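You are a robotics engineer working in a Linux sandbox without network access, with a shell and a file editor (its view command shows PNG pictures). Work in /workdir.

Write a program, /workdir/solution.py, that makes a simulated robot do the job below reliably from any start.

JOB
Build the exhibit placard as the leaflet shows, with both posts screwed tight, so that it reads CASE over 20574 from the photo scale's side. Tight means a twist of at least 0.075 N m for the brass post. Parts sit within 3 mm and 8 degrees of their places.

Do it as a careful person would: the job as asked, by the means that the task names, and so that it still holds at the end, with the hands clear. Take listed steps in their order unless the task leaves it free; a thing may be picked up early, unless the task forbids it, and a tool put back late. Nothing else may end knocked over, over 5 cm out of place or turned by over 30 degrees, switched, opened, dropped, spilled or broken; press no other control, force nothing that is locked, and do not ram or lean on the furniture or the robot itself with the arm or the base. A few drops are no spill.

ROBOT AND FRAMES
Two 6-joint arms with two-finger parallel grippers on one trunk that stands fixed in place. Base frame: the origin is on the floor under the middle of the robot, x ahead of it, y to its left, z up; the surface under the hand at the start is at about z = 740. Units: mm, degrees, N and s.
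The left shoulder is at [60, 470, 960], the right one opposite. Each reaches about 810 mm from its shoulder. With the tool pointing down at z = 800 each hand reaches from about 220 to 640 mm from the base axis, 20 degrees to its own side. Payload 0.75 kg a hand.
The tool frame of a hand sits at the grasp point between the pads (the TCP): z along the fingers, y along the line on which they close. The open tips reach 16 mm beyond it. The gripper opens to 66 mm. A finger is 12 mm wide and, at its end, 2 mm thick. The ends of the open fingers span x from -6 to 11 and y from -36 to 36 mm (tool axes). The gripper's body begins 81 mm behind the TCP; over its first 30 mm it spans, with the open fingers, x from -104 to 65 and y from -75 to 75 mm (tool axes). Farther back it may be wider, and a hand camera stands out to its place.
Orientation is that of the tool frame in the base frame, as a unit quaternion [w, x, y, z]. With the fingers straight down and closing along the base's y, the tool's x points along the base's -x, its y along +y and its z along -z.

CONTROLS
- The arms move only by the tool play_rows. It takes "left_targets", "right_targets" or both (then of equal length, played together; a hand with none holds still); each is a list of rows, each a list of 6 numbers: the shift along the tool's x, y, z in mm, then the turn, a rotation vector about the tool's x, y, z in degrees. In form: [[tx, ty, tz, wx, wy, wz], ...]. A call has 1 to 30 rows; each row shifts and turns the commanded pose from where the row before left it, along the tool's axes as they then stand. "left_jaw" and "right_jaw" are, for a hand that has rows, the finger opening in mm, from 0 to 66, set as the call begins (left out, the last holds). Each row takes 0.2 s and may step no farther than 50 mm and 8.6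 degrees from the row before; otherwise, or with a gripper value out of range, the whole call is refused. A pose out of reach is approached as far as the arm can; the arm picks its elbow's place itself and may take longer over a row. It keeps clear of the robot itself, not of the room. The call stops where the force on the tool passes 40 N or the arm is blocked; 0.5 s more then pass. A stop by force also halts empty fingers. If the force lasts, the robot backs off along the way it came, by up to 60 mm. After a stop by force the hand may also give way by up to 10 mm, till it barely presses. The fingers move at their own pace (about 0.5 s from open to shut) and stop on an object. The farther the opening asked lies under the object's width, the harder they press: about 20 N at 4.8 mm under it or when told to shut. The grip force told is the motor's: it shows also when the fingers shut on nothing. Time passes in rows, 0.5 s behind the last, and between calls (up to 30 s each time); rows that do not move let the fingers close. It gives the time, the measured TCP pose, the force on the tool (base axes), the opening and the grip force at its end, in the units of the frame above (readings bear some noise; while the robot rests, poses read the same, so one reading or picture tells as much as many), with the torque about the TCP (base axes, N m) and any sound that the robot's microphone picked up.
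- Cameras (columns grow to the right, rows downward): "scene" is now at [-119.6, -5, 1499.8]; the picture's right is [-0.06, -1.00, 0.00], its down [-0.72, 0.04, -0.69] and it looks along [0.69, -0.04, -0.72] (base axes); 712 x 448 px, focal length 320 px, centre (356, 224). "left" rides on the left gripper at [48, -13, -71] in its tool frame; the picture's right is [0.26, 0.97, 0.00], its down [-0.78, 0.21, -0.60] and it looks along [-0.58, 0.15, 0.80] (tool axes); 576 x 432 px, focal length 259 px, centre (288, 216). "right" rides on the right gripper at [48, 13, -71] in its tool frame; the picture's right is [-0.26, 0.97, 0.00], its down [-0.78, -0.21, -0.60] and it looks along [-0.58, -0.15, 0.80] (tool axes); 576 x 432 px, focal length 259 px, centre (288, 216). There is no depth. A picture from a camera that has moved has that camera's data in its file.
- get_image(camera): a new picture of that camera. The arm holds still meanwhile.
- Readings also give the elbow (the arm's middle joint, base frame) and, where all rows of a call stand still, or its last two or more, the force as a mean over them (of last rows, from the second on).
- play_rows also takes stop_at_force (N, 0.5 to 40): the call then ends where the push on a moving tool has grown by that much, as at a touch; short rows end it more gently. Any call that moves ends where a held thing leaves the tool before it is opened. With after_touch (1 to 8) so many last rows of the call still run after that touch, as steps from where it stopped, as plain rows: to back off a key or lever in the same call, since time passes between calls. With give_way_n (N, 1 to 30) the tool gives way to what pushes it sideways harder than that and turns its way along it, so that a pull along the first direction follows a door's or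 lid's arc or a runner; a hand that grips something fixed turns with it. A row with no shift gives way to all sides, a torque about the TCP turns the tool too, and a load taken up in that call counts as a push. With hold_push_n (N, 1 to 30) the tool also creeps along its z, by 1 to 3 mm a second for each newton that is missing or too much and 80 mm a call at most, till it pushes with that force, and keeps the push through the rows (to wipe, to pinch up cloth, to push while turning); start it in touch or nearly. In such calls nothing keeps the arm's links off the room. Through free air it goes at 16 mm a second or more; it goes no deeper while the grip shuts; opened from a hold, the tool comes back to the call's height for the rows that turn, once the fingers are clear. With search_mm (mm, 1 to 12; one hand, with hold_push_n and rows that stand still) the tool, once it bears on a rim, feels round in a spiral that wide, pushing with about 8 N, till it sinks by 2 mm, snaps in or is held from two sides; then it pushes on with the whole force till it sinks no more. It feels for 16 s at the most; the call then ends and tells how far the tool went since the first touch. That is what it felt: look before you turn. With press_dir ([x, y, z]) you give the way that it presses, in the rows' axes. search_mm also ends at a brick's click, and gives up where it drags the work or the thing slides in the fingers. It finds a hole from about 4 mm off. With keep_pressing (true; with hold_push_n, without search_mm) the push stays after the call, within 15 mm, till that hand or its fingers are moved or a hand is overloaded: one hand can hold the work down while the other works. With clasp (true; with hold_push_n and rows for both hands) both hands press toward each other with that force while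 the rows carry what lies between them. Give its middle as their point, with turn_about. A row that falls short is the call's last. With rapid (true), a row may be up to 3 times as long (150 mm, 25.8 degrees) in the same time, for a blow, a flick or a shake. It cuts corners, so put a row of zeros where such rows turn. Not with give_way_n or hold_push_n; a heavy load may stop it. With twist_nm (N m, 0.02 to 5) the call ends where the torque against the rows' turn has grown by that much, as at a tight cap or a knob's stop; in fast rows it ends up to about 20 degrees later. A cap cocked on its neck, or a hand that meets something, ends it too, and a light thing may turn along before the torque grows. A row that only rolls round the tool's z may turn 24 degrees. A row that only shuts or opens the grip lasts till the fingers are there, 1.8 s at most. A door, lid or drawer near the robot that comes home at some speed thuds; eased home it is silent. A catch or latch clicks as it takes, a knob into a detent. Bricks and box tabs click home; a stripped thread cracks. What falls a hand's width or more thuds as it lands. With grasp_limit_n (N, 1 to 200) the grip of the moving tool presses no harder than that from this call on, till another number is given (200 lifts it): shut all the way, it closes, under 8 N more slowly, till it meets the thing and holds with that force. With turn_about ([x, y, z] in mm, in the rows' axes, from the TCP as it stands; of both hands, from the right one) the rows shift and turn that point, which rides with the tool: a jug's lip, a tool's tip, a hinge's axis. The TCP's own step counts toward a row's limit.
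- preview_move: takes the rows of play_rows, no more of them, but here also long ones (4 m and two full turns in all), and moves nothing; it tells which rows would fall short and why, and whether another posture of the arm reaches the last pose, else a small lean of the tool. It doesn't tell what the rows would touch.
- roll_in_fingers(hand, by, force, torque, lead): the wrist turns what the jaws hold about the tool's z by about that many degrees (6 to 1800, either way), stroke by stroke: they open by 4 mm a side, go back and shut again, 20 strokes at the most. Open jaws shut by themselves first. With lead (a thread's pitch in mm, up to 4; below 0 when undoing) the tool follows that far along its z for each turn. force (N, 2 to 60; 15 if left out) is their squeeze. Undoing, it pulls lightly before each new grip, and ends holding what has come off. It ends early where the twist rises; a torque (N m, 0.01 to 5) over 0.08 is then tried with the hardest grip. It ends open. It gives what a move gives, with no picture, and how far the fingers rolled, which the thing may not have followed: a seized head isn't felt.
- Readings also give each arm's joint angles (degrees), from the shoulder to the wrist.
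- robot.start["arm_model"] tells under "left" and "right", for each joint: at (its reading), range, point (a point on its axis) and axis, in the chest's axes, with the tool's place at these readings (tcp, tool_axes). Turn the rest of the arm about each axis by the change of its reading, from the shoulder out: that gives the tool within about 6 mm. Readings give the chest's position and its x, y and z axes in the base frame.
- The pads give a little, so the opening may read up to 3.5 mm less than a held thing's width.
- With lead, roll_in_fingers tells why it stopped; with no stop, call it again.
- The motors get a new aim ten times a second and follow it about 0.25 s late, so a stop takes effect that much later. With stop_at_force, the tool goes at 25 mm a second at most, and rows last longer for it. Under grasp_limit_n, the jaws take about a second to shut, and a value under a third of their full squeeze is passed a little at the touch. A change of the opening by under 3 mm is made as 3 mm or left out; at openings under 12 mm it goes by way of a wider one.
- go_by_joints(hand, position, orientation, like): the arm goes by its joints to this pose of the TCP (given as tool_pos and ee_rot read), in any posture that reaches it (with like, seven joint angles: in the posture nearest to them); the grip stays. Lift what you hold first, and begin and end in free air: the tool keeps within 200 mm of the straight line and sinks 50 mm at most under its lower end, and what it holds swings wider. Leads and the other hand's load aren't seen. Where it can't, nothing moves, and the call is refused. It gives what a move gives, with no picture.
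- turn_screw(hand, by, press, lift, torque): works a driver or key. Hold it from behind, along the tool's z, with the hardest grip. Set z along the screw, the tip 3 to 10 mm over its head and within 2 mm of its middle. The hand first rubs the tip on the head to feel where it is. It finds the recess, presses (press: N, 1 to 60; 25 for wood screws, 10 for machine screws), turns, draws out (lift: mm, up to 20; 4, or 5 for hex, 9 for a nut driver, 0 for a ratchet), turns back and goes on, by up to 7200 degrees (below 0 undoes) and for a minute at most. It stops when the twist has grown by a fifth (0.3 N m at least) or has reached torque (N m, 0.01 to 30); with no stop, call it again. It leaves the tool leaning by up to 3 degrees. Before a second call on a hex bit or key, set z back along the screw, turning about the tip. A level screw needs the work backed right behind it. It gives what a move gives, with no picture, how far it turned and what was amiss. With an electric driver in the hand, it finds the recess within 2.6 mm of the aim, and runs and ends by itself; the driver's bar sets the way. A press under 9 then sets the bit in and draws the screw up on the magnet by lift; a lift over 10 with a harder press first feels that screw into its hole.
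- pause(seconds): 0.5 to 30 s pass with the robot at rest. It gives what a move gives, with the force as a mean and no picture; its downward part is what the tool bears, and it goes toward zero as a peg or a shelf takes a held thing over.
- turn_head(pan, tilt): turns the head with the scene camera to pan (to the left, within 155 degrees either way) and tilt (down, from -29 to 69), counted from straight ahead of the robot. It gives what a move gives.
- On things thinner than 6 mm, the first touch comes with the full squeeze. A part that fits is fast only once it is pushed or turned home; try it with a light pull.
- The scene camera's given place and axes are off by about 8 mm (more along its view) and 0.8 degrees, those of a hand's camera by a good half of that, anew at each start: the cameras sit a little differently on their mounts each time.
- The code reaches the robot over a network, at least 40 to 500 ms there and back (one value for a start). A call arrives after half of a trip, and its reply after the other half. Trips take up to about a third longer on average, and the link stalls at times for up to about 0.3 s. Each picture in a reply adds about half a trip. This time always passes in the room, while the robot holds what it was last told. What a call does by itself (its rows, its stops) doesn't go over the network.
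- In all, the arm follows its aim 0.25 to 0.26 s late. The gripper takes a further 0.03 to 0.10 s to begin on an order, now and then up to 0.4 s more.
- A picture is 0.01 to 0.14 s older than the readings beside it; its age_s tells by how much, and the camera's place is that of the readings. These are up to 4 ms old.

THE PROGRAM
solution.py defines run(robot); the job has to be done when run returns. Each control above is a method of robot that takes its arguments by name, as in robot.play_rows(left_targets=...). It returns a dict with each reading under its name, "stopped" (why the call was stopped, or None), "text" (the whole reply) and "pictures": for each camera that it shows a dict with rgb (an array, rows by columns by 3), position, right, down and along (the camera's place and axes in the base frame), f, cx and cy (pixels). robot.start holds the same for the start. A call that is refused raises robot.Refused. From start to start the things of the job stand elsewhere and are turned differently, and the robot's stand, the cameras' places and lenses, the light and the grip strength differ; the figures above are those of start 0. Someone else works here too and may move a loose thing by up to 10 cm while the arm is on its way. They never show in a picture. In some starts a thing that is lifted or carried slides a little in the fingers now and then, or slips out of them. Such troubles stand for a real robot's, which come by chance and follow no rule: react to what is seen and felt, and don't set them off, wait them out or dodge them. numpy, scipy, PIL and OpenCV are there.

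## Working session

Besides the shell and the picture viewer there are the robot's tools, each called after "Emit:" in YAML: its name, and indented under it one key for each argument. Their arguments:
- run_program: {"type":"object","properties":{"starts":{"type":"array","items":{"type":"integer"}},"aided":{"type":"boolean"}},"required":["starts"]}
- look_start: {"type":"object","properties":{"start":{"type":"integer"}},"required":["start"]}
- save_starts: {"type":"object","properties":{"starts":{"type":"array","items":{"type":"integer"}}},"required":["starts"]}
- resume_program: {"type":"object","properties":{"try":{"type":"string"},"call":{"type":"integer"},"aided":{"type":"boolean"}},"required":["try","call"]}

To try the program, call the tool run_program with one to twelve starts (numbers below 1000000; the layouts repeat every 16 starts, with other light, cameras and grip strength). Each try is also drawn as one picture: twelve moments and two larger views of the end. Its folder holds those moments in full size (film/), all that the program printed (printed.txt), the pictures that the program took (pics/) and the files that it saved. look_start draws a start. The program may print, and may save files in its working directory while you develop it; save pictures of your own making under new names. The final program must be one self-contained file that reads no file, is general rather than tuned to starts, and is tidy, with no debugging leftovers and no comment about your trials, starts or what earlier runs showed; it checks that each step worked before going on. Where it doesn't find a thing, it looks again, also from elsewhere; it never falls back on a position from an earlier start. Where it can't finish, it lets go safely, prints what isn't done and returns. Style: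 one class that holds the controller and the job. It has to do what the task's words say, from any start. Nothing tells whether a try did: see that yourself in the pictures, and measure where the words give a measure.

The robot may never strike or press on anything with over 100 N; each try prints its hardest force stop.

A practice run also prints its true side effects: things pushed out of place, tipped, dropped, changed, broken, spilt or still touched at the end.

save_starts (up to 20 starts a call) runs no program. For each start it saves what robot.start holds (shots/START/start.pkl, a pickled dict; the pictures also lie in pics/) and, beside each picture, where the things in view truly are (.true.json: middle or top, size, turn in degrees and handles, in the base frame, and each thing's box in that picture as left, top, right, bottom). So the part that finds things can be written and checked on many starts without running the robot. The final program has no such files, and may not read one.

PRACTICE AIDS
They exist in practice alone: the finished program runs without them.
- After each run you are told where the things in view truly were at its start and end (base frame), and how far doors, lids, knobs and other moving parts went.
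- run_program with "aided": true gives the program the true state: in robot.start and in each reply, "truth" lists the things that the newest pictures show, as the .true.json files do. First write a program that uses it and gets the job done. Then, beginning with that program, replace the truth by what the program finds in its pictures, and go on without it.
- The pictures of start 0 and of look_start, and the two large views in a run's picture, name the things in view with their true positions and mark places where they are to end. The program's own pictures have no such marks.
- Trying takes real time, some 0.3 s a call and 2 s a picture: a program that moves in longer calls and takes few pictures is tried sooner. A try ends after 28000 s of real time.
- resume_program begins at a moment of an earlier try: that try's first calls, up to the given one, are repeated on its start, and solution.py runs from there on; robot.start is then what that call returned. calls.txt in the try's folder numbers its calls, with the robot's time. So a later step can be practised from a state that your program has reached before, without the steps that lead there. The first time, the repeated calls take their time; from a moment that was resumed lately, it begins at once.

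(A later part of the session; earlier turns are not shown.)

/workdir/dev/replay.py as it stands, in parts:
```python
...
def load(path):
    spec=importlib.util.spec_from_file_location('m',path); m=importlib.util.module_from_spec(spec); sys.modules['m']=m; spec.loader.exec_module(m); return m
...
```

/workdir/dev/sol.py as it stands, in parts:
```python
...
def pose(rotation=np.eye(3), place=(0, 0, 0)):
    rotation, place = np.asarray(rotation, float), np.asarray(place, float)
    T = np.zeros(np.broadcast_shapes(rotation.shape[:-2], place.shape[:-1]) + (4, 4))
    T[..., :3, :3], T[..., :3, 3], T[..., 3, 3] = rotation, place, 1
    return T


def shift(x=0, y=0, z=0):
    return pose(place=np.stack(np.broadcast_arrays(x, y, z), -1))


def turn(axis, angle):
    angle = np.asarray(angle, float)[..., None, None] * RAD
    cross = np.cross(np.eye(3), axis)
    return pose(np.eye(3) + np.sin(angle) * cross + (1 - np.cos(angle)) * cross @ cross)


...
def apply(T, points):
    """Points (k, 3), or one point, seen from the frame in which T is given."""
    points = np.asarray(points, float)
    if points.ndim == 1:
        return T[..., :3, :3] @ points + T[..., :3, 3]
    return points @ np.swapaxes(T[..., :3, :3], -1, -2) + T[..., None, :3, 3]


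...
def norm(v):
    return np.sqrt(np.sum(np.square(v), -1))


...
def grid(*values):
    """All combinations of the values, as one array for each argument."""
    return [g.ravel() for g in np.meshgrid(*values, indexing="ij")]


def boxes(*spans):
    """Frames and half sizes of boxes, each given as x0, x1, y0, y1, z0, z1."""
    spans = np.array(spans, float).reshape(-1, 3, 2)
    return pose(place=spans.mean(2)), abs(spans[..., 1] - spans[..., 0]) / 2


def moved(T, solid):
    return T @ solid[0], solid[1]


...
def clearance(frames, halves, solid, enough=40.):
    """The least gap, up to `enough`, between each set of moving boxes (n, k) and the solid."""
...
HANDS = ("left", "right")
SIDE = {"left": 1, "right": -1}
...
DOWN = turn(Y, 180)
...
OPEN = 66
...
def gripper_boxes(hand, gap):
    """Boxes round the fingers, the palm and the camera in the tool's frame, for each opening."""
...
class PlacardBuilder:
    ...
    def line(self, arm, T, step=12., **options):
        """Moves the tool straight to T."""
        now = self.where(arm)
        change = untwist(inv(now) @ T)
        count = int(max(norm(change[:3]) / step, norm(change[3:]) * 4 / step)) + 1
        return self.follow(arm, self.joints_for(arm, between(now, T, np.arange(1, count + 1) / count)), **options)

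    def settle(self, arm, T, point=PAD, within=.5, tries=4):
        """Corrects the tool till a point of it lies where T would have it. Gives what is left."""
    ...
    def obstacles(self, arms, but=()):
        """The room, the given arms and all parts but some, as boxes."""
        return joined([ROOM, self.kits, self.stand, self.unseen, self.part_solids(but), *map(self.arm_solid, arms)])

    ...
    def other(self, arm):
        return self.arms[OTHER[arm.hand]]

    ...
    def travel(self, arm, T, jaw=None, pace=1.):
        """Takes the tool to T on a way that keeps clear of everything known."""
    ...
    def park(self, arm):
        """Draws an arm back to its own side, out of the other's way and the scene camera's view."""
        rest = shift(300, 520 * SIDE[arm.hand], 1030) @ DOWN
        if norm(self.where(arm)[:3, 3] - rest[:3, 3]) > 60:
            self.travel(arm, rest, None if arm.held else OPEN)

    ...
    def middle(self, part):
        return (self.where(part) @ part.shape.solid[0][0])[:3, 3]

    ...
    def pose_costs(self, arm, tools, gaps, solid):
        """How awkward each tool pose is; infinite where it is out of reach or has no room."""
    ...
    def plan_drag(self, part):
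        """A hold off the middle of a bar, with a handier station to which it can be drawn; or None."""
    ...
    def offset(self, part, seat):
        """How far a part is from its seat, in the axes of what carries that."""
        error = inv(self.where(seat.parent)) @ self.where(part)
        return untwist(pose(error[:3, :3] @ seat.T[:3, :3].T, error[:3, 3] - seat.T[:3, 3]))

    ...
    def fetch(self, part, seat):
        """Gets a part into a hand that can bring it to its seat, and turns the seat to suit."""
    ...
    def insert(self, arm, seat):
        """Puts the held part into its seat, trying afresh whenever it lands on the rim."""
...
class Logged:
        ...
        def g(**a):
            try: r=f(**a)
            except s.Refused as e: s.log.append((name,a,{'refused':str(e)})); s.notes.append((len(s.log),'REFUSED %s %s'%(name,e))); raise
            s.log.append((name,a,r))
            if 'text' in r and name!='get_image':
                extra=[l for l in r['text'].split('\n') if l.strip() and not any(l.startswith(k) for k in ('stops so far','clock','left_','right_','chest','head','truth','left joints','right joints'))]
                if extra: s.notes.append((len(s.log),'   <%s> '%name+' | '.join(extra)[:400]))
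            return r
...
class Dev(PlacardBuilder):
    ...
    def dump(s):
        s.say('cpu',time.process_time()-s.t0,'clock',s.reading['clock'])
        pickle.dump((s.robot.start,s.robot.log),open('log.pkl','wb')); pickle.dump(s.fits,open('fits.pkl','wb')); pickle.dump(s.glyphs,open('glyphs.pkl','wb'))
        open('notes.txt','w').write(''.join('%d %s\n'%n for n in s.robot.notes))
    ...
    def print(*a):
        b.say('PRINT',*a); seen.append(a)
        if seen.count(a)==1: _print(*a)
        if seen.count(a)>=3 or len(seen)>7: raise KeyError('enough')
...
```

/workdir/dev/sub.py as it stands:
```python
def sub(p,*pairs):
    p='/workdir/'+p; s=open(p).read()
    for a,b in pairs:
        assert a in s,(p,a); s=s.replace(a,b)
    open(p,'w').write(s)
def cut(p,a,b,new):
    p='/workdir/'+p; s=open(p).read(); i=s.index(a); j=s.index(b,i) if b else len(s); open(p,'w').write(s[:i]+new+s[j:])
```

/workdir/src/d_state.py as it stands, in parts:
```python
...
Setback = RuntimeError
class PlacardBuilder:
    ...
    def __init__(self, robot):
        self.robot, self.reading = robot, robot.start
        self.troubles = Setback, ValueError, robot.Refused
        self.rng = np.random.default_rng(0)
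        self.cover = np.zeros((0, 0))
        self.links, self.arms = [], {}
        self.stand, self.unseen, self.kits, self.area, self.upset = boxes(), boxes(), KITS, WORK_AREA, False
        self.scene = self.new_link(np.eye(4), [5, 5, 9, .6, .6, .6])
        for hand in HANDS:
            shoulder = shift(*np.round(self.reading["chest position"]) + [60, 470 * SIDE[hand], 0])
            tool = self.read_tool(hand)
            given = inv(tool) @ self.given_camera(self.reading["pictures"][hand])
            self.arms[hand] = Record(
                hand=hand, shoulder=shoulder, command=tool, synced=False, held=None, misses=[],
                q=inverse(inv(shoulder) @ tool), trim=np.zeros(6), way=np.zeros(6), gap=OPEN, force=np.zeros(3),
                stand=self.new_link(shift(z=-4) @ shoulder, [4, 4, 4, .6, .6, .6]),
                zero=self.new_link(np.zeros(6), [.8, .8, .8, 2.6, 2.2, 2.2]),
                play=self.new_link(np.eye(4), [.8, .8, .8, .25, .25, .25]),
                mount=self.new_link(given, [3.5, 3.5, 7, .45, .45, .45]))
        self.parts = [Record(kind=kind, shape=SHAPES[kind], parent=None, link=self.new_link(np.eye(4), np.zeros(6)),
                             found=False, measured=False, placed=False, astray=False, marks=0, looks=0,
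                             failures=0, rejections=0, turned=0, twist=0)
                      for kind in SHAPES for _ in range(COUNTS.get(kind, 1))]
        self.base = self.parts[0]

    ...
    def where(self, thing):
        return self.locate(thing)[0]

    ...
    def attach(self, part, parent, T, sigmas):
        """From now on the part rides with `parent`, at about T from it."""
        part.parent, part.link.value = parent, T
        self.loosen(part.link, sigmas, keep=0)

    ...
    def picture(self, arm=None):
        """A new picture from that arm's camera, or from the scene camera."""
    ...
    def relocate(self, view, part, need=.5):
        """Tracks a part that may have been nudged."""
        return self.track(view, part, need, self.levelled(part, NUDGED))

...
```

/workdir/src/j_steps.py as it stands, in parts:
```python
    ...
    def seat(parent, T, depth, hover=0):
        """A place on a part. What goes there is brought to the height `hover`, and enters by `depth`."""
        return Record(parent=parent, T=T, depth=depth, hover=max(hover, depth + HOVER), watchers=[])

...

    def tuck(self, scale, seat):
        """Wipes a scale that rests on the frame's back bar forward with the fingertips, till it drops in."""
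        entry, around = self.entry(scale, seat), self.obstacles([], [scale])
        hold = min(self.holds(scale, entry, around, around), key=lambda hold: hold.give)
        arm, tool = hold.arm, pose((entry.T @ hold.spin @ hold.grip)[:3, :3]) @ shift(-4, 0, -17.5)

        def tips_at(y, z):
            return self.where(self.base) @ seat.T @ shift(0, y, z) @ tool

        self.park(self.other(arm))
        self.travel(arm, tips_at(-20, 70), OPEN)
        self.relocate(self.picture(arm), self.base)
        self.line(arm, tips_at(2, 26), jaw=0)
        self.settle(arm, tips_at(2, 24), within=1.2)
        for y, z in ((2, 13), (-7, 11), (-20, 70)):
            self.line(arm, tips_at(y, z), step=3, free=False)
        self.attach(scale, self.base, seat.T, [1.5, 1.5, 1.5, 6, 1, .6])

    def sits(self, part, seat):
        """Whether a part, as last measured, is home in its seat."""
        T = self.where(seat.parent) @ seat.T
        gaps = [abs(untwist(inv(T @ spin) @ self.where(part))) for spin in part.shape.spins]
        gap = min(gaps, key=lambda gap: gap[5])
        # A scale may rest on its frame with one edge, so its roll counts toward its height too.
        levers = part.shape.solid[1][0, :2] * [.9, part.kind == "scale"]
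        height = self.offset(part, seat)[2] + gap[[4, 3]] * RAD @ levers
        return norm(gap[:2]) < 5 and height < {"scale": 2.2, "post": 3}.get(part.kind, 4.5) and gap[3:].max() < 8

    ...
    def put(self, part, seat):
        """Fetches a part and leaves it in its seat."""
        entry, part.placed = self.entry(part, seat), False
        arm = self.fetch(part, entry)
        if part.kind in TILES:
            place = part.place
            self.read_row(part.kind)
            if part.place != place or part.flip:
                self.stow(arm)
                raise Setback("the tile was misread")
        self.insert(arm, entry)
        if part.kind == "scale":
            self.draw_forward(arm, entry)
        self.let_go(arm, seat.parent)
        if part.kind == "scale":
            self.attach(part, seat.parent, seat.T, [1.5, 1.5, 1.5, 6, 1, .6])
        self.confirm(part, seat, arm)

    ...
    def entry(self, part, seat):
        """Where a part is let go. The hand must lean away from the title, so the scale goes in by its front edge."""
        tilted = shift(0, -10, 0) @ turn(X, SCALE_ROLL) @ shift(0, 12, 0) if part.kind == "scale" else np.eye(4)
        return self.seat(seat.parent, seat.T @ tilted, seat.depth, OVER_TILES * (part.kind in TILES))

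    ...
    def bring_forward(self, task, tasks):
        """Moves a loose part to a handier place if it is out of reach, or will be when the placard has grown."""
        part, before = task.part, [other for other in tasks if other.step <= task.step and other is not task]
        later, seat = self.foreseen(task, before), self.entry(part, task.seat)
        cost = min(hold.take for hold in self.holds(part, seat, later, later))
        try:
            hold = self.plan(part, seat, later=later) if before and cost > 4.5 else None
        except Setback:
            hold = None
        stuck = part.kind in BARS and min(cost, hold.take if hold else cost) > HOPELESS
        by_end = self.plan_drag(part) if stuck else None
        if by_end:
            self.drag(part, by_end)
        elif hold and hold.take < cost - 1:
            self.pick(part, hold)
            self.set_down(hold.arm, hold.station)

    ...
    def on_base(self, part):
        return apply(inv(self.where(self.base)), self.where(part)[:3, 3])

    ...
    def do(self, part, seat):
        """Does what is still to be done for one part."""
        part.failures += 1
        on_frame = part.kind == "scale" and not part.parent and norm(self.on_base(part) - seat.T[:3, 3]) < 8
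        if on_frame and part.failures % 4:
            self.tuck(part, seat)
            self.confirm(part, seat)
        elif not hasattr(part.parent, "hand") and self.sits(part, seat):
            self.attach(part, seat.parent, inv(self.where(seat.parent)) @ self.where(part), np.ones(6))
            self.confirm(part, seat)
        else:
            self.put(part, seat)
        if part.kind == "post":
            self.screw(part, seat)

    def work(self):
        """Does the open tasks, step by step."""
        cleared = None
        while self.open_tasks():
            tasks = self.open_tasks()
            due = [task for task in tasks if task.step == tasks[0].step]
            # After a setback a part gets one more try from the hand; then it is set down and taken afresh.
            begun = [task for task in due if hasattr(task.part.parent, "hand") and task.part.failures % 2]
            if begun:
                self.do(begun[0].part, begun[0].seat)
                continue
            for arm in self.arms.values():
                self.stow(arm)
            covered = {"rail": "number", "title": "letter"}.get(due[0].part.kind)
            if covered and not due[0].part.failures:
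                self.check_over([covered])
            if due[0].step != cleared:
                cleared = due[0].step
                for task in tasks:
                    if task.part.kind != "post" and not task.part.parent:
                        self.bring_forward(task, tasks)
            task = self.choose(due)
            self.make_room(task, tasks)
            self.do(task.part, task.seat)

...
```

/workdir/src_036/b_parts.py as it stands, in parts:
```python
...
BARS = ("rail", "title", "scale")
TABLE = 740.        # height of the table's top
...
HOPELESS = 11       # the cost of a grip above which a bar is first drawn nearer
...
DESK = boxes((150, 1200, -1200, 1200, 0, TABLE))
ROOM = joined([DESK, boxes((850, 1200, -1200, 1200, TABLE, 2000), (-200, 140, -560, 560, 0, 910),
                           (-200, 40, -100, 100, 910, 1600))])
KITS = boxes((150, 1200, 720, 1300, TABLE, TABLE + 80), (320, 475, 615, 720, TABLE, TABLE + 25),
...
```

```bash
cd /workdir && n=$(grep -n "held thing left" runs/038_start67/notes.txt | head -1 | cut -d: -f1); tail -n +$((n-6)) runs/038_start67/notes.txt | grep -E "PRINT|>>|PLAN|ADOPT|track . letter 1[0-9]* |<|truth" | grep -v "track s" | cut -c1-170 | head -60
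```

```text
616 PLAN letter 8 right w 12 pad [ 0.  0. 38.] lean -20 off 0 take 1.2 give inf station [301.  -8. 740.] 71 0
616 >> pick ('letter', 8) t=1273
628 >> set_down t=1304
629    <play_rows> heard: thud | stopped in row 24 (right hand): the held thing left the tool; the commanded pose is now the measured one
629 PRINT Setback: the right arm was stopped on its way (stopped in row 24 (right hand): the held thing left the tool; the commanded pose is now the measured one).
629 >> recover t=1309
629 >> survey t=1309
632 ADOPT s letter 8 True [261.  13. 746.] 141 90  [0.86 0.97] share 1.00
646 >> put ('letter', 9) t=1366
646 PLAN letter 9 left w 12 pad [ 0.  0. 38.] lean -0 off 0 take 0.0 give inf station [280. -42. 740.] -28 0
646 >> pick ('letter', 9) t=1366
655 >> set_down t=1385
663 PLAN letter 9 right w 12 pad [ 0.  0. 38.] lean -10 off 0 take 0.0 give 0.1 
663 >> pick ('letter', 9) t=1406
693    truth [459.0, -51.0, 837.0] yaw -90.0 tilt 2 [812.0, 862.0] est [458.71 -48.73 836.77] -89 1
697    truth [459.0, -51.0, 837.0] yaw -90.0 tilt 0 [812.0, 862.0] est [459.17 -48.88 836.98] -89 0
697 >> put ('letter', 11) t=1464
697 PLAN letter 11 left w 12 pad [ 0.  0. 38.] lean -10 off 0 take 0.0 give inf station [310. -70. 740.] 104 0
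697 >> pick ('letter', 11) t=1464
700    track l letter 11 True  1.00 n90 s0 [-0.2 -0.6 -0.2 -0.1  0.1  0.1]
702    track l letter 11 True  0.97 n87 s1 [ 0.3  0.2  0.2 -0.1  0.1  0.1]
707    track l letter 11 True  0.93 n40 s2 [-0.6 -0.5 -1.  -0.7 -0.2  0. ]
707 >> set_down t=1486
710    track l letter 11 True  0.98 n42 s1 [ 0.   0.2  0.4 -0.   0.3 -0.2]
715 PLAN letter 11 right w 12 pad [ 0.  0. 38.] lean -0 off 0 take 0.0 give 0.1 
715 >> pick ('letter', 11) t=1503
718    track r letter 11 True  0.98 n88 s0 [-0.1 -0.6  0.   0.   0.  -0.6]
720    track r letter 11 True  0.98 n88 s0 [-0.2  0.1  0.  -0.1 -0.   0.1]
725    track r letter 11 True  0.93 n41 s3 [ 0.8 -0.3 -0.2 -0.2  0.6 -0.5]
729    track r letter 11 True  0.91 n40 s2 [-0.4 -0.  -0.   0.1 -0.1  0.1]
732    track r letter 11 True  0.96 n43 s1 [-0.  -0.  -0.   0.1 -0.2  0. ]
743    truth [459.0, -100.0, 837.0] yaw -89.0 tilt 1 [812.0, 863.0] est [459.68 -97.22 835.98] -89 1
747    track r letter 11 True  1.00 n56 s1 [-0.6 -0.5  0.2 -0.9  0.5  0.2]
747    truth [460.0, -99.0, 837.0] yaw -89.0 tilt 0 [812.0, 862.0] est [459.68 -97.08 836.  ] -89 0
747 >> put ('letter', 8) t=1560
747 PLAN letter 8 left w 40 pad [ 0.  9. 41.] lean -62 off 0 take 3.5 give inf station [577. 225. 740.] 5 0
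747 >> pick ('letter', 8) t=1560
753    <play_rows> left hand out of reach, approached as far as the arm can: row 4 (row 4: the arm would meet the robot's body; short by 12.0 mm and 1.0 degrees)
755    <play_rows> left hand out of reach, approached as far as the arm can: row 2 (row 2: the arm would meet the robot's body; short by 7.0 mm and 0.0 degrees)
756    <play_rows> left hand out of reach, approached as far as the arm can: row 1 (row 1: the arm would meet the robot's body; short by 4.0 mm and 1.0 degrees)
757    <play_rows> left hand out of reach, approached as far as the arm can: row 1 (row 1: the arm would meet the robot's body; short by 4.0 mm and 1.0 degrees)
757 PRINT Setback: the fingers don't get round the letter.
757 >> recover t=1582
759 >> survey t=1586
775 >> put ('letter', 8) t=1641
775 PLAN letter 8 right w 40 pad [ 0.  9. 41.] lean -62 off 0 take 4.6 give inf station [278.  90. 740.] -175 0
775 >> pick ('letter', 8) t=1641
780    <play_rows> right hand out of reach, approached as far as the arm can: row 3 (row 3: the arm would meet the robot's body; short by 9.0 mm and 0.0 degrees)
782    <play_rows> right hand out of reach, approached as far as the arm can: row 2 (row 2: the arm would meet the robot's body; short by 6.0 mm and 0.0 degrees)
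783    <play_rows> right hand out of reach, approached as far as the arm can: row 2 (row 2: the arm would meet the robot's body; short by 8.0 mm and 0.0 degrees)
784    <play_rows> right hand out of reach, approached as far as the arm can: row 2 (row 2: the arm would meet the robot's body; short by 6.0 mm and 0.0 degrees)
784 PRINT Setback: the fingers don't get round the letter.
784 >> recover t=1666
786 >> survey t=1669
801 >> put ('letter', 8) t=1712
801 PLAN letter 8 left w 40 pad [ 0.  8. 42.] lean 55 off 0 take 6.0 give inf station [402. 448. 740.] -61 0
801 >> pick ('letter', 8) t=1712
808    <play_rows> left hand out of reach, approached as far as the arm can: row 3 (row 3: the arm would meet the robot's body; short by 7.0 mm and 0.0 degrees)
810 PRINT Setback: the fingers don't get round the letter.
    s.say('>>',name,*[(x.kind,x.number) for x in p],'t=%.0f'%s.reading['clock']); r=getattr(PlacardBuilder,name)(s,*a,**k)
```

```bash
cd /workdir && grep -l "meet the robot" runs/*/notes.txt | while read f; do echo $f $(grep -c "meet the robot" $f); done; cat > dev/body.py <<'E'
import sys,glob,pickle,re,numpy as np
sys.path.insert(0,'/workdir/dev'); import replay
m=replay.load('/workdir/dev/sol.py'); from scipy.spatial.transform import Rotation
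np.set_printoptions(precision=0,suppress=True,linewidth=200)
out=[]
for f in sorted(glob.glob('/workdir/runs/0[23]*/log.pkl')):
    st,log=pickle.load(open(f,'rb'))
    for i,(n,a,r) in enumerate(log):
        if n!='play_rows' or 'text' not in r: continue
        h='left' if 'left_targets' in a else 'right'
        w,x,y,z=r[h+'_ee_rot']; T=m.pose(Rotation.from_quat([x,y,z,w]).as_matrix(),r[h+'_tool_pos'])
        bad="meet the robot" in r['text']
        if bad or T[0,3]<330: out.append((f.split('/')[-2],i+1,h,T,r[h+'_finger_gap'],bad,re.findall(r'short by ([\d.]+) mm',r['text'])))
pickle.dump(out,open('/workdir/dev/body.pkl','wb')); print(len(out),sum(o[5] for o in out))
E
timeout 550 python3 dev/body.py
```

```text
runs/015_start0/notes.txt 1
runs/024_start55/notes.txt 16
runs/024_start56/notes.txt 18
runs/038_start67/notes.txt 9
7950 43
```

```bash
cd /workdir && cat > dev/body2.py <<'E'
import sys,pickle,numpy as np
sys.path.insert(0,'/workdir/dev'); import replay
m=replay.load('/workdir/dev/sol.py'); np.set_printoptions(precision=2,suppress=True,linewidth=200)
D=pickle.load(open('/workdir/dev/body.pkl','rb'))
trunk=m.boxes((-200,140,-560,560,0,910)); col=m.boxes((-200,40,-100,100,910,1600))
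rows=[]
for run,i,h,T,gap,bad,short in D:
    fr,hv=m.moved(T[None,None],m.gripper_boxes(h,gap)); fr=fr.reshape(1,-1,4,4)
    c=[m.clearance(fr[:,[k]],hv[[k]],trunk,200.)[0] for k in range(len(hv))]
    rows.append((min(c),int(np.argmin(c)),run,i,h,T[:3,3].round(),T[:3,2],T[:3,0],gap,bad,short[-1:]))
rows.sort(key=lambda r:r[0])
last=None
for r in rows:
    if r[9] or r[0]<32:
        k=(r[2],r[9],tuple((r[5]/12).round()))
        if k!=last: print('%.0f box%d'%r[:2],*r[2:])
        last=k
E
python3 dev/body2.py | head -70
```

```text
-39 box14 024_start55 799 right [262. -41. 822.] [ 0.43  0.25 -0.87] [0.79 0.37 0.5 ] 65.9 False []
-34 box14 024_start55 808 right [253. -40. 854.] [ 0.44  0.27 -0.86] [0.78 0.35 0.51] 30.1 False []
-32 box14 024_start55 801 right [270. -37. 802.] [ 0.43  0.25 -0.87] [0.78 0.37 0.5 ] 65.9 True ['9.0']
-31 box14 024_start55 845 right [271. -36. 802.] [ 0.44  0.25 -0.86] [0.78 0.37 0.5 ] 66.1 True ['9.0']
-30 box14 024_start55 806 right [271. -35. 802.] [ 0.43  0.25 -0.87] [0.79 0.37 0.5 ] 0.0 False []
-30 box14 024_start55 847 right [272. -34. 803.] [ 0.44  0.25 -0.86] [0.78 0.37 0.5 ] 66.1 True ['7.0']
-30 box14 024_start55 807 right [271. -33. 802.] [ 0.43  0.26 -0.86] [0.78 0.37 0.5 ] 30.1 False []
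-30 box14 024_start55 848 right [272. -34. 803.] [ 0.44  0.25 -0.86] [0.78 0.37 0.5 ] 66.1 True ['10.0']
-30 box14 024_start55 852 right [255. -40. 857.] [ 0.44  0.26 -0.86] [0.78 0.35 0.51] 30.1 False []
-30 box14 024_start55 849 right [272. -34. 803.] [ 0.44  0.25 -0.86] [0.78 0.37 0.5 ] 66.1 True ['10.0']
-29 box14 024_start55 851 right [273. -34. 802.] [ 0.43  0.25 -0.87] [0.78 0.37 0.5 ] 30.1 False []
-28 box14 024_start55 830 right [261. -37. 862.] [ 0.45  0.29 -0.84] [0.78 0.33 0.53] 30.1 False []
-28 box14 024_start55 869 right [273. -31. 803.] [ 0.43  0.26 -0.86] [0.78 0.36 0.5 ] 66.1 True ['4.0']
-27 box14 024_start55 872 right [275. -30. 803.] [ 0.44  0.26 -0.86] [0.78 0.36 0.51] 0.0 False []
-25 box14 024_start55 825 right [277. -31. 804.] [ 0.43  0.26 -0.86] [0.78 0.36 0.51] 66.1 True ['8.0']
-24 box14 024_start55 826 right [277. -30. 803.] [ 0.43  0.27 -0.86] [0.78 0.36 0.51] 66.1 True ['8.0']
-23 box14 024_start55 828 right [279. -29. 804.] [ 0.44  0.27 -0.86] [0.78 0.36 0.51] 0.0 False []
-11 box14 024_start56 585 left [255. 249. 863.] [ 0.36  0.48 -0.8 ] [0.48 0.64 0.6 ] 66.0 False []
-9 box14 024_start56 568 left [259. 252. 859.] [ 0.36  0.48 -0.8 ] [0.48 0.64 0.6 ] 30.1 False []
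-7 box11 024_start62 716 left [227. 273. 844.] [ 0.32  0.03 -0.95] [-0.94 -0.09 -0.32] 31.6 False []
-7 box14 024_start56 509 left [260. 251. 860.] [ 0.36  0.48 -0.8 ] [0.47 0.65 0.6 ] 30.1 False []
-7 box11 023_start46 580 left [227. 273. 842.] [ 0.31  0.03 -0.95] [-0.94 -0.09 -0.32] 32.1 False []
-6 box14 038_start67 759 left [243. -27. 844.] [ 0.26  0.34 -0.9 ] [0.48 0.76 0.43] 65.3 False []
-5 box12 038_start67 804 left [245. -20. 808.] [ 0.3   0.45 -0.84] [-0.47 -0.7  -0.54] 59.4 False []
-4 box12 022_start23 529 right [244. 144. 814.] [ 0.26  0.31 -0.91] [-0.57 -0.71 -0.41] 31.6 False []
-2 box14 038_start67 751 left [251. -17. 816.] [ 0.24  0.36 -0.9 ] [0.5  0.75 0.43] 59.4 False []
-2 box12 026_start77 452 right [247.  98. 842.] [ 0.34  0.39 -0.86] [-0.63 -0.58 -0.51] 40.0 False []
-2 box13 038_start67 778 right [249.  -8. 813.] [ 0.25  0.4  -0.88] [0.44 0.76 0.47] 60.1 False []
-0 box12 021_start0 504 right [251. 107. 806.] [ 0.3   0.2  -0.93] [-0.68 -0.64 -0.36] 31.6 False []
-0 box12 025_start64 794 right [248.  97. 806.] [ 0.27  0.24 -0.93] [-0.58 -0.73 -0.35] 31.5 False []
0 box10 023_start32 705 left [247.  34. 828.] [ 0.26  0.44 -0.86] [-0.37 -0.78 -0.51] 23.9 False []
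0 box12 027_start93 521 right [246. -28. 810.] [ 0.27  0.24 -0.93] [-0.78 -0.51 -0.36] 31.6 False []
1 box13 038_start67 780 right [252.   0. 796.] [ 0.25  0.4  -0.88] [0.44 0.77 0.47] 60.1 True ['9.0']
1 box12 027_start93 519 right [237. -40. 845.] [ 0.27  0.22 -0.94] [-0.79 -0.5  -0.35] 31.6 False []
2 box12 026_start81 712 left [251. 266. 836.] [ 0.46  0.08 -0.88] [-0.85 -0.23 -0.47] 39.9 False []
3 box14 027_start93 811 right [ 255. -130.  783.] [ 0.01  0.02 -1.  ] [0.9  0.44 0.02] 31.9 False []
3 box12 025_start66 692 right [250.  67. 806.] [ 0.32  0.19 -0.93] [-0.85 -0.36 -0.37] 32.0 False []
3 box14 027_start93 812 right [ 255. -130.  783.] [ 0.01  0.02 -1.  ] [0.9  0.44 0.02] 10.7 False []
3 box14 027_start93 809 right [ 255. -128.  808.] [ 0.01  0.03 -1.  ] [0.89 0.45 0.03] 31.9 False []
3 box10 024_start55 549 right [242. 120. 851.] [ 0.22  0.35 -0.91] [-0.43 -0.8  -0.41] 31.9 False []
3 box12 021_start0 502 right [245.  98. 843.] [ 0.3   0.2  -0.93] [-0.68 -0.64 -0.36] 31.6 False []
3 box14 038_start67 786 right [258.   4. 849.] [ 0.28  0.47 -0.84] [0.44 0.71 0.55] 66.0 False []
3 box12 022_start23 531 right [251. 151. 792.] [ 0.26  0.32 -0.91] [-0.57 -0.71 -0.41] 31.6 False []
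3 box10 022_start23 527 right [244. 135. 851.] [ 0.27  0.3  -0.91] [-0.58 -0.7  -0.4 ] 31.6 False []
3 box10 024_start55 551 right [246. 135. 813.] [ 0.21  0.35 -0.91] [-0.41 -0.81 -0.41] 31.9 False []
4 box10 025_start64 792 right [245.  86. 845.] [ 0.26  0.24 -0.94] [-0.59 -0.73 -0.35] 31.5 False []
4 box12 022_start23 532 right [252. 152. 792.] [ 0.26  0.32 -0.91] [-0.57 -0.71 -0.41] 10.8 False []
4 box14 020_start0 826 left [255.  36. 785.] [ 0.04  0.02 -1.  ] [0.82 0.58 0.04] 10.9 False []
4 box14 020_start0 825 left [255.  38. 791.] [ 0.04  0.02 -1.  ] [0.82 0.57 0.04] 10.9 False []
4 box12 021_start1 818 left [254. 262. 837.] [ 0.46  0.09 -0.88] [-0.85 -0.24 -0.47] 40.0 False []
4 box12 038_start33 726 left [253. 266. 836.] [ 0.45  0.08 -0.89] [-0.85 -0.24 -0.46] 40.0 False []
4 box12 038_start67 808 left [255.  -2. 779.] [ 0.3   0.43 -0.85] [-0.47 -0.71 -0.53] 59.4 True ['7.0']
4 box12 023_start33 693 left [253. 260. 837.] [ 0.46  0.08 -0.88] [-0.86 -0.22 -0.47] 40.0 False []
4 box14 020_start0 827 left [256.  35. 785.] [ 0.05  0.01 -1.  ] [0.82 0.58 0.04] 10.9 False []
4 box12 038_start67 809 left [256.  -1. 779.] [ 0.31  0.41 -0.86] [-0.46 -0.72 -0.51] 59.4 False []
4 box14 027_start95 533 right [255.  44. 808.] [ 0.   -0.02 -1.  ] [ 0.87  0.49 -0.  ] 31.9 False []
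5 box11 030_start131 666 right [ 241. -240.  845.] [ 0.36 -0.02 -0.93] [-0.93  0.06 -0.36] 31.9 False []
5 box12 038_start67 810 left [256.   2. 778.] [ 0.3   0.42 -0.86] [-0.47 -0.72 -0.52] 59.4 False []
5 box11 025_start66 690 right [243.  61. 849.] [ 0.33  0.19 -0.93] [-0.86 -0.35 -0.37] 32.0 False []
5 box12 026_start77 454 right [261. 111. 806.] [ 0.34  0.38 -0.86] [-0.64 -0.58 -0.51] 40.0 False []
5 box14 027_start95 535 right [255.  45. 782.] [ 0.   -0.02 -1.  ] [ 0.87  0.49 -0.  ] 31.9 False []
5 box12 025_start65 709 left [254. 260. 839.] [ 0.47  0.07 -0.88] [-0.85 -0.23 -0.47] 39.7 False []
5 box10 024_start48 546 right [245. -10. 842.] [ 0.2   0.27 -0.94] [-0.44 -0.84 -0.33] 32.0 False []
5 box11 024_start62 718 left [240. 276. 807.] [ 0.33  0.03 -0.94] [-0.94 -0.08 -0.33] 31.6 False []
5 box14 027_start95 536 right [255.  44. 781.] [ 0.   -0.02 -1.  ] [ 0.87  0.49 -0.01] 10.8 False []
5 box12 027_start93 523 right [252. -24. 785.] [ 0.27  0.23 -0.94] [-0.78 -0.51 -0.35] 31.6 False []
5 box14 020_start0 823 left [255.  36. 802.] [ 0.03  0.   -1.  ] [0.81 0.58 0.03] 10.9 False []
6 box12 022_start23 533 right [253. 152. 821.] [ 0.26  0.32 -0.91] [-0.57 -0.72 -0.41] 10.8 False []
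6 box10 022_start19 677 right [251. -70. 830.] [ 0.26 -0.25 -0.93] [-0.59  0.72 -0.37] 24.0 False []
6 box14 027_start95 584 right [258.  40. 783.] [ 0.   -0.02 -1.  ] [ 0.91  0.41 -0.  ] 31.9 False []Traceback (most recent call last):
  File "/workdir/dev/body2.py", line 16, in <module>
    if k!=last: print('%.0f box%d'%r[:2],*r[2:])
                ~~~~~^^^^^^^^^^^^^^^^^^^^^^^^^^^
BrokenPipeError: [Errno 32] Broken pipe
```

```bash
cd /workdir && cat > dev/body3.py <<'E'
import sys,pickle,numpy as np
sys.path.insert(0,'/workdir/dev'); import replay
m=replay.load('/workdir/dev/sol.py'); np.set_printoptions(precision=2,suppress=True,linewidth=200)
D=pickle.load(open('/workdir/dev/body.pkl','rb'))
last=None
for run,i,h,T,gap,bad,short in D:
    if bad:
        k=(run,h,tuple((T[:3,3]/25).round()))
        if k!=last: print(run,i,h,T[:3,3].round(),'z',T[:3,2],'x',T[:3,0],gap,short[-1:],'wrist',m.apply(T,[0,0,-200]).round(),'rails',m.apply(T,[[10,76,-88],[10,-76,-88]]).round().tolist(),'motor',m.apply(T,[-109,0,-120]).round())
        last=k
# the nearest that accepted poses came with the ends of the finger rail and the motor, by y
P=[]
for run,i,h,T,gap,bad,short in D:
    if not bad and run[:3] not in('024',) and run!='038_start67':
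        for name,p in (('rail',[10,76,-88]),('rail',[10,-76,-88]),('motor',[-109,0,-120]),('wrist',[0,0,-200]),('cam',[60,-13*m.SIDE[h],-80])): P.append((name,*m.apply(T,p),gap))
for name in('rail','motor','wrist','cam'):
    Q=np.array([p[1:] for p in P if p[0]==name]); print(name)
    for y in range(-300,400,100):
        q=Q[(Q[:,1]>=y-50)&(Q[:,1]<y+50)&(Q[:,2]<1050)]
        if len(q): print('   ',y,q[np.argsort(q[:,0])[:3]].round().tolist())
E
python3 dev/body3.py
```

```text
024_start55 801 right [270. -37. 802.] z [ 0.43  0.25 -0.87] x [0.78 0.37 0.5 ] 65.9 ['9.0'] wrist [183. -87. 975.] rails [[273.0, -123.0, 880.0], [205.0, 13.0, 886.0]] motor [ 132. -108.  851.]
024_start55 823 right [270. -38. 801.] z [ 0.43  0.25 -0.87] x [0.78 0.38 0.5 ] 66.1 ['9.0'] wrist [184. -87. 975.] rails [[274.0, -123.0, 880.0], [206.0, 12.0, 885.0]] motor [ 133. -108.  851.]
024_start55 825 right [277. -31. 804.] z [ 0.43  0.26 -0.86] x [0.78 0.36 0.51] 66.1 ['8.0'] wrist [190. -84. 976.] rails [[281.0, -118.0, 881.0], [213.0, 18.0, 888.0]] motor [ 140. -102.  852.]
024_start56 502 left [279. 274. 814.] z [ 0.36  0.47 -0.8 ] x [0.47 0.65 0.59] 60.1 ['13.0'] wrist [206. 180. 975.] rails [[313.0, 194.0, 892.0], [190.0, 284.0, 890.0]] motor [184. 146. 846.]
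038_start67 753 left [259.  -0. 783.] z [ 0.24  0.36 -0.9 ] x [0.48 0.76 0.43] 59.4 ['12.0'] wrist [212. -72. 964.] rails [[308.0, -65.0, 868.0], [179.0, 17.0, 867.0]] motor [ 178. -126.  845.]
038_start67 780 right [252.   0. 796.] z [ 0.25  0.4  -0.88] x [0.44 0.77 0.47] 60.1 ['9.0'] wrist [202. -79. 973.] rails [[300.0, -65.0, 880.0], [169.0, 11.0, 877.0]] motor [ 174. -131.  851.]
038_start67 783 right [263.  19. 796.] z [ 0.26  0.44 -0.86] x [0.44 0.74 0.51] 60.1 ['8.0'] wrist [210. -68. 968.] rails [[309.0, -51.0, 877.0], [178.0, 27.0, 876.0]] motor [ 183. -114.  844.]
038_start67 808 left [255.  -2. 779.] z [ 0.3   0.43 -0.85] x [-0.47 -0.71 -0.53] 59.4 ['7.0'] wrist [195. -88. 949.] rails [[161.0, -4.0, 848.0], [287.0, -89.0, 849.0]] motor [270.  24. 938.]
rail
    -300 [[196.0, -313.0, 923.0, 32.0], [210.0, -314.0, 886.0, 32.0], [220.0, -313.0, 864.0, 32.0]]
    -200 [[177.0, -153.0, 922.0, 66.0], [185.0, -222.0, 912.0, 66.0], [194.0, -180.0, 856.0, 34.0]]
    -100 [[164.0, -92.0, 895.0, 52.0], [164.0, -89.0, 906.0, 24.0], [171.0, -55.0, 894.0, 11.0]]
    0 [[135.0, 35.0, 947.0, 30.0], [153.0, 22.0, 896.0, 24.0], [154.0, 13.0, 1010.0, 66.0]]
    100 [[158.0, 112.0, 916.0, 40.0], [158.0, 107.0, 920.0, 32.0], [160.0, 102.0, 1012.0, 44.0]]
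    200 [[134.0, 166.0, 940.0, 56.0], [156.0, 151.0, 926.0, 32.0], [156.0, 157.0, 890.0, 32.0]]
    300 [[157.0, 257.0, 878.0, 36.0], [177.0, 262.0, 835.0, 23.0], [177.0, 262.0, 835.0, 23.0]]
motor
    -300 [[280.0, -293.0, 995.0, 66.0], [291.0, -314.0, 846.0, 60.0], [292.0, -275.0, 853.0, 39.0]]
    -200 [[156.0, -181.0, 901.0, 32.0], [156.0, -181.0, 901.0, 11.0], [156.0, -181.0, 925.0, 32.0]]
    -100 [[135.0, -126.0, 984.0, 66.0], [151.0, -53.0, 929.0, 32.0], [151.0, -52.0, 904.0, 32.0]]
    0 [[157.0, 3.0, 950.0, 24.0], [157.0, -21.0, 926.0, 11.0], [158.0, 2.0, 901.0, 24.0]]
    100 [[157.0, 57.0, 896.0, 32.0], [157.0, 57.0, 925.0, 32.0], [157.0, 58.0, 900.0, 11.0]]
    200 [[178.0, 236.0, 950.0, 66.0], [192.0, 191.0, 896.0, 66.0], [202.0, 229.0, 1011.0, 66.0]]
    300 [[196.0, 310.0, 902.0, 32.0], [196.0, 309.0, 925.0, 32.0], [196.0, 311.0, 959.0, 11.0]]
wrist
    -300 [[206.0, -288.0, 1021.0, 66.0], [224.0, -263.0, 1008.0, 66.0], [230.0, -252.0, 983.0, 66.0]]
    -200 [[170.0, -235.0, 1032.0, 32.0], [179.0, -215.0, 1039.0, 66.0], [183.0, -236.0, 994.0, 32.0]]
    -100 [[160.0, -66.0, 1002.0, 66.0], [177.0, -84.0, 1042.0, 66.0], [181.0, -74.0, 1049.0, 36.0]]
    0 [[158.0, -47.0, 1027.0, 56.0], [163.0, -42.0, 1007.0, 31.0], [171.0, -18.0, 1003.0, 66.0]]
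    100 [[153.0, 72.0, 1042.0, 17.0], [153.0, 73.0, 1039.0, 17.0], [153.0, 73.0, 1040.0, 30.0]]
    200 [[159.0, 249.0, 1013.0, 40.0], [160.0, 245.0, 1014.0, 40.0], [161.0, 246.0, 1015.0, 40.0]]
    300 [[164.0, 267.0, 1032.0, 32.0], [176.0, 268.0, 995.0, 32.0], [178.0, 252.0, 978.0, 40.0]]
cam
    -300 [[195.0, -322.0, 891.0, 66.0], [208.0, -324.0, 921.0, 66.0], [230.0, -263.0, 933.0, 66.0]]
    -200 [[158.0, -222.0, 898.0, 32.0], [171.0, -223.0, 860.0, 32.0], [178.0, -201.0, 905.0, 66.0]]
    -100 [[161.0, -77.0, 899.0, 32.0], [170.0, -67.0, 864.0, 32.0], [172.0, -55.0, 909.0, 66.0]]
    0 [[148.0, 36.0, 960.0, 66.0], [161.0, 37.0, 902.0, 32.0], [164.0, 47.0, 899.0, 32.0]]
    100 [[172.0, 53.0, 895.0, 32.0], [172.0, 62.0, 921.0, 66.0], [174.0, 145.0, 896.0, 66.0]]
    200 [[166.0, 232.0, 879.0, 40.0], [166.0, 192.0, 917.0, 32.0], [166.0, 191.0, 918.0, 32.0]]
    300 [[146.0, 253.0, 899.0, 32.0], [160.0, 253.0, 862.0, 32.0], [168.0, 253.0, 900.0, 11.0]]
```

```bash
cd /workdir && cat > dev/body4.py <<'E'
import sys,pickle,numpy as np
sys.path.insert(0,'/workdir/dev'); import replay
m=replay.load('/workdir/dev/sol.py'); np.set_printoptions(precision=0,suppress=True,linewidth=200)
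D=pickle.load(open('/workdir/dev/body.pkl','rb'))
badruns={(d[0]) for d in D if d[5]}
near=lambda d:any(e[5] and e[0]==d[0] and abs(e[1]-d[1])<7 for e in D if e[5])
B=[d for d in D if d[5]]; G=[d for d in D if not d[5] and d[3][0,3]<310 and (d[0] not in badruns or not near(d))]
def cl(S,solid,ks=None):
    out=np.zeros(len(S))
    for h in ('left','right'):
        I=[i for i,d in enumerate(S) if d[2]==h]
        fr,hv=m.gripper_boxes(h,np.array([S[i][4] for i in I])); fr=np.array([S[i][3] for i in I])[:,None]@fr
        if ks is not None: fr,hv=fr[:,ks],hv[ks]
        out[I]=m.clearance(fr,hv,solid,60.)
    return out
print(len(B),len(G))
for name,ks in (('all',None),('fingers',list(range(10))),('rail',[10]),('palm',[12]),('motor',[13,14]),('wrist',[15])):
    res=[]
    for x in range(100,231,10):
        for z in range(740,1001,15):
            s=m.boxes((-200,x,-560,560,0,z)); b=cl(B,s)if ks is None else cl(B,s,ks); g=cl(G,s,ks)
            if b.max()<50: res.append(((g<b.max()).sum(),x,z,b.min().round(),b.max().round(),g.min().round()))
    print(name,*[tuple(map(int,r)) for r in sorted(res)[:5]])
E
timeout 560 python3 dev/body4.py
```

```text
43 6369
all (5, 200, 875, -54, -45, -48) (5, 230, 905, -84, -75, -78) (8, 190, 860, -40, -30, -33) (8, 210, 890, -66, -56, -58) (8, 220, 890, -70, -60, -65)
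fingers (127, 230, 875, -61, -32, -54) (131, 220, 860, -51, -20, -41) (139, 230, 860, -61, -29, -51) (143, 210, 860, -41, -11, -34) (150, 220, 875, -51, -22, -48)
rail (612, 220, 905, -75, -33, -69) (653, 200, 890, -55, -13, -51) (659, 230, 920, -85, -43, -81) (698, 210, 905, -65, -23, -61) (715, 190, 890, -45, -3, -44)
palm (71, 190, 890, -46, -27, -45) (71, 200, 890, -56, -35, -52) (71, 210, 905, -66, -47, -64) (72, 230, 920, -86, -65, -82) (78, 220, 920, -76, -57, -75)
motor (320, 230, 905, -83, -24, -48) (339, 220, 890, -70, -9, -33) (347, 210, 875, -56, 5, -18) (368, 230, 920, -94, -29, -63) (379, 200, 860, -43, 20, -4)
wrist (78, 190, 920, -45, -21, -35) (78, 210, 950, -74, -51, -64) (79, 220, 965, -88, -65, -80) (81, 200, 935, -59, -36, -49) (81, 230, 980, -101, -79, -96)
```

```bash
cd /workdir && sed -i '/^for name,ks in/,$d' dev/body4.py && cat >> dev/body4.py <<'E'
for x,z in ((140,910),(155,830),(160,835),(165,840),(165,825),(170,820),(170,835),(175,815),(180,810),(160,850),(170,850),(185,800)):
    s=m.boxes((-200,x,-560,560,0,z)); b=cl(B,s); g=cl(G,s); print(x,z,'refused',b.min().round(),b.max().round(),'accepted: least',g.min().round(),'under 1:',(g<1).sum(),'under 10:',(g<10).sum())
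E
timeout 560 python3 dev/body4.py
```

```text
43 6369
140 910 refused -32.0 14.0 accepted: least -7.0 under 1: 8 under 10: 72
155 830 refused -4.0 13.0 accepted: least 3.0 under 1: 0 under 10: 26
160 835 refused -11.0 6.0 accepted: least -4.0 under 1: 9 under 10: 64
165 840 refused -17.0 -0.0 accepted: least -10.0 under 1: 40 under 10: 114
165 825 refused -5.0 6.0 accepted: least 1.0 under 1: 3 under 10: 32
170 820 refused -3.0 10.0 accepted: least 4.0 under 1: 0 under 10: 47
170 835 refused -14.0 -3.0 accepted: least -8.0 under 1: 27 under 10: 152
175 815 refused -2.0 15.0 accepted: least 4.0 under 1: 0 under 10: 34
180 810 refused -5.0 20.0 accepted: least -1.0 under 1: 6 under 10: 36
160 850 refused -24.0 0.0 accepted: least -8.0 under 1: 42 under 10: 124
170 850 refused -25.0 -9.0 accepted: least -18.0 under 1: 104 under 10: 309
185 800 refused -6.0 30.0 accepted: least -4.0 under 1: 3 under 10: 39
```

```bash
cd /workdir && python3 - <<'E'
import sys; sys.path.insert(0,'dev')
from sub import sub,cut
sub('src/b_parts.py',('''(-200, 140, -560, 560, 0, 910),
                           (-200, 40, -100, 100, 910, 1600))])''','''(-200, 170, -560, 560, 0, 835),
                           (-200, 140, -560, 560, 835, 910), (-200, 40, -100, 100, 910, 1600))])'''))
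sub('src/d_state.py',('failures=0, rejections=0, turned=0, twist=0)','failures=0, rejections=0, tucks=0, turned=0, twist=0)'))
cut('src/j_steps.py','    def tuck(self','    def sits(self','''    def perched(self, part, seat):
        """Whether a part is the scale, which lies loose on its frame and may still be tucked in."""
        loose = part.kind == "scale" and not part.parent and part.tucks < 3
        return loose and norm(self.on_base(part) - seat.T[:3, 3]) < 14

    def tuck(self, scale, seat):
        """Draws a scale that rests on the frame's back bar forward with one finger, till it can drop in."""
        roll, spin, lean = grid((19, 22, 25, 28), (0, 180), range(-30, 31, 10))
        tools = turn(X, roll) @ shift(y=-OPEN / 2) @ turn(Z, spin) @ turn(Y, lean) @ DOWN @ shift(-4, 0, -17)
        around, behind = self.obstacles([], [scale]), 16 + np.clip(self.offset(scale, seat)[1], 2, 8)

        def finger_at(y, back=0):
            return self.where(self.base) @ seat.T @ shift(0, y, 11) @ tools @ shift(z=-back)

        scale.tucks += 1
        costs = np.array([np.maximum(*[self.pose_costs(arm, finger_at(behind, back), OPEN, around) for back in (0, 60)])
                          for arm in self.arms.values()]) + roll / 10 + abs(lean) / 30
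        if not np.isfinite(costs.min()):
            raise Setback("no finger gets behind the scale")
        hand, k = np.unravel_index(costs.argmin(), costs.shape)
        arm = self.arms[HANDS[hand]]
        self.park(self.other(arm))
        self.travel(arm, finger_at(behind, 60)[k], OPEN)
        for back in (20, 0):
            self.relocate(self.picture(arm), self.base)
            self.line(arm, finger_at(behind, back)[k], step=6)
            self.settle(arm, finger_at(behind, back)[k], within=1.2, tries=2)
        self.line(arm, finger_at(9)[k], step=1.5, free=False)
        self.settle(arm, finger_at(9)[k], tries=2)
        for back in (3, 60):
            self.line(arm, finger_at(19, back)[k], step=3, free=False)
        self.attach(scale, self.base, seat.T, [1.5, 1.5, 1.5, 6, 1, .6])

''')
sub('src/j_steps.py',
('''        on_frame = part.kind == "scale" and not part.parent and norm(self.on_base(part) - seat.T[:3, 3]) < 8
        if on_frame and part.failures % 4:
''','''        if self.perched(part, seat):
'''),
('''        entry, part.placed = self.entry(part, seat), False
        arm = self.fetch(part, entry)
''','''        entry, part.placed = self.entry(part, seat), False
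        arm, part.tucks = self.fetch(part, entry), 0
'''),
('''            begun = [task for task in due if hasattr(task.part.parent, "hand") and task.part.failures % 2]
''','''            begun = [task for task in due if hasattr(task.part.parent, "hand") and task.part.failures % 2
                     or self.perched(task.part, task.seat)]
'''),
('''        stuck = part.kind in BARS and min(cost, hold.take if hold else cost) > HOPELESS
        by_end = self.plan_drag(part) if stuck else None
''','''        stuck = part.kind in BARS and min(cost, hold.take if hold else cost) > HOPELESS
        by_end = self.plan_drag(part) if stuck and self.middle(part)[2] < TABLE + 60 else None
'''))
E
awk 'length>120' src/*.py; grep -n "rail 1 \|>> review\|PRINT" runs/038_start239/notes.txt | tail -32 | cut -c1-140; sed -n '/^847 PRINT/,+1p' runs/038_start72/notes.txt; for s in 33 77 72 84 42 239; do grep -m1 "SITS False" runs/038_start$s/notes.txt | cut -c1-100; grep -m1 -A0 "PRINT Setback: .*scale" runs/038_start$s/notes.txt | cut -c1-80; done
```

```text
394:705    track r rail 1 True  0.99 n231 s0 [ 0.2  0.9 -0.2  0.1 -0.  -0. ]
395:707    track r rail 1 True  0.88 n199 s1 [-0.2 -0.2  0.2  0.   0.   0. ] 0.88 n198 s0 [-0.3 -0.2  0.2  0.   0.   0. ]
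396:711    track r rail 1 True  0.87 n186 s0 [-0.4 -0.1 -0.3 -0.1  0.  -0. ] 0.87 n186 s0 [-0.4 -0.1 -0.4 -0.2  0.  -0. ]
398:714    track r rail 1 True  0.86 n185 s0 [-0.  -0.1 -0.  -0.1  0.  -0. ] 0.86 n185 s0 [-0.  -0.1 -0.  -0.2  0.  -0. ]
400:716    track r rail 1 True  0.84 n180 s0 [-0.  -0.   0.  -0.1 -0.  -0. ] 0.84 n181 s0 [ 0.  -0.1  0.1 -0.1 -0.  -0. ]
402:718    track r rail 1 True  0.82 n177 s1 [ 0.   0.1  0.2  0.  -0.1  0.1] 0.84 n180 s0 [ 0.1  0.1  0.2  0.  -0.1  0.1]
404:724    track r rail 1 True  0.78 n168 s0 [-0.  -0.  -0.  -0.   0.1 -0. ] 0.86 n183 s0 [ 0.9  0.1  1.1  0.  -0.2  0.1]
406:731    track r rail 1 True  0.75 n147 s0 [ 0.  -0.1  0.  -0.1 -0.1 -0.1] 0.81 n157 s0 [ 0.  -0.1  0.  -0.2 -0.1 -0.1]
408:738    track r rail 1 True  0.73 n144 s0 [ 0.  -0.1  0.  -0.1 -0.  -0.1] 0.74 n146 s0 [ 0.1 -0.1  0.1 -0.1 -0.1 -0.1]
410:748    track r rail 1 True  0.71 n138 s2 [-0.1 -0.   0.3  0.   0.4 -0.1] 0.74 n141 s0 [ 1.  -0.1  1.6 -0.1 -0.  -0.1]
413:752    track r rail 1 True  0.88 n187 s0 [ 0.3  0.7  0.1 -0.   0.2 -0.1]
423:765    track l rail 1 True  0.71 n104 s0 [ 0.1  0.2  0.2 -0.   0.1 -0. ]
426:770    track l rail 1 True  0.77 n86 s0 [ 0.3  0.1  0.5  0.2 -0.  -0. ]
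429:781    track l rail 1 True  0.72 n68 s5 [-0.1 -0.4  1.1  0.4 -0.3 -0.1]
450:814    track r rail 1 True  0.58 n32 s4 [-1.1 -0.3  0.1  0.2 -0.1 -0.1]
453:817    track r rail 1 True  0.50 n22 s1 [ 0.2 -0.3  0.4 -0.   0.   0. ]
456:828    track r rail 1 True  0.50 n22 s2 [-0.4 -0.3  0.3  0.  -0.   0.1]
477:866    track r rail 1 True  0.85 n40 s1 [ 0.4 -0.4  0.1  0.2 -0.1  0. ]
480:869    track r rail 1 True  0.71 n30 s1 [ 0.  -0.2 -0.1  0.1 -0.   0. ]
483:877    track r rail 1 True  0.51 n19 s2 [-0.1 -0.3 -0.   0.   0.1  0.2]
504:911    track r rail 1 True  0.68 n27 s1 [ 0.  -0.2  0.1  0.1 -0.   0. ]
514:928 >> review t=2071
579:1016 PRINT Setback: the scale isn't in its place.
595:1031 PRINT Setback: the scale isn't in its place.
628:1062 >> review t=2346
630:1064    track r rail 1 True  0.71 n79 s1 [-0.1  0.3  0.2 -1.7  0.4 -0.1]
639:1066    track r rail 1 True  0.78 n114 s2 [-0.7 -0.2  0.3 -2.8 -0.   0.3]
648:1066 PRINT Setback: forced wipe.
661:1077 >> review t=2396
663:1079    track r rail 1 True  0.80 n87 s1 [ 0.2 -0.9 -0.  -1.4  0.4 -0.1]
672:1081    track r rail 1 True  0.77 n109 s4 [-0.1 -0.5  0.3 -4.5  0.  -0.1]
682:1082 PRINT Not done: a rail isn't seen in its place.
847 PRINT Setback: the scale isn't in its place.
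847 >> recover t=1588
832 SITS False [-0.86  4.88  1.85 19.27  0.27  0.11] [([449.0, 51.0, 775.0], 17)]
836 PRINT Setback: the scale isn't in its place.
826 SITS False [-1.21  4.13  1.37 17.62  0.41 -0.04] [([405.0, -36.0, 774.0], 15)]
830 PRINT Setback: the scale isn't in its place.
843 SITS False [ 0.28  3.93  1.85 18.63  0.37  0.54] [([393.0, 60.0, 775.0], 16)]
847 PRINT Setback: the scale isn't in its place.
1094 SITS False [ 0.37  1.43  0.22  6.95 -0.44  0.01] [([497.0, 57.0, 775.0], 16)]
1098 PRINT Setback: a scale doesn't look right from the front.
963 SITS False [ 0.13 -0.3   2.86 -5.48  0.36  0.1 ] [([469.0, 84.0, 775.0], 16)]
967 PRINT Setback: a scale doesn't look right from the front.
1012 SITS False [-2.63  3.76  3.48 -0.3   0.2  -0.43] [([436.0, -100.0, 777.0], 0)]
1016 PRINT Setback: the scale isn't in its place.
```

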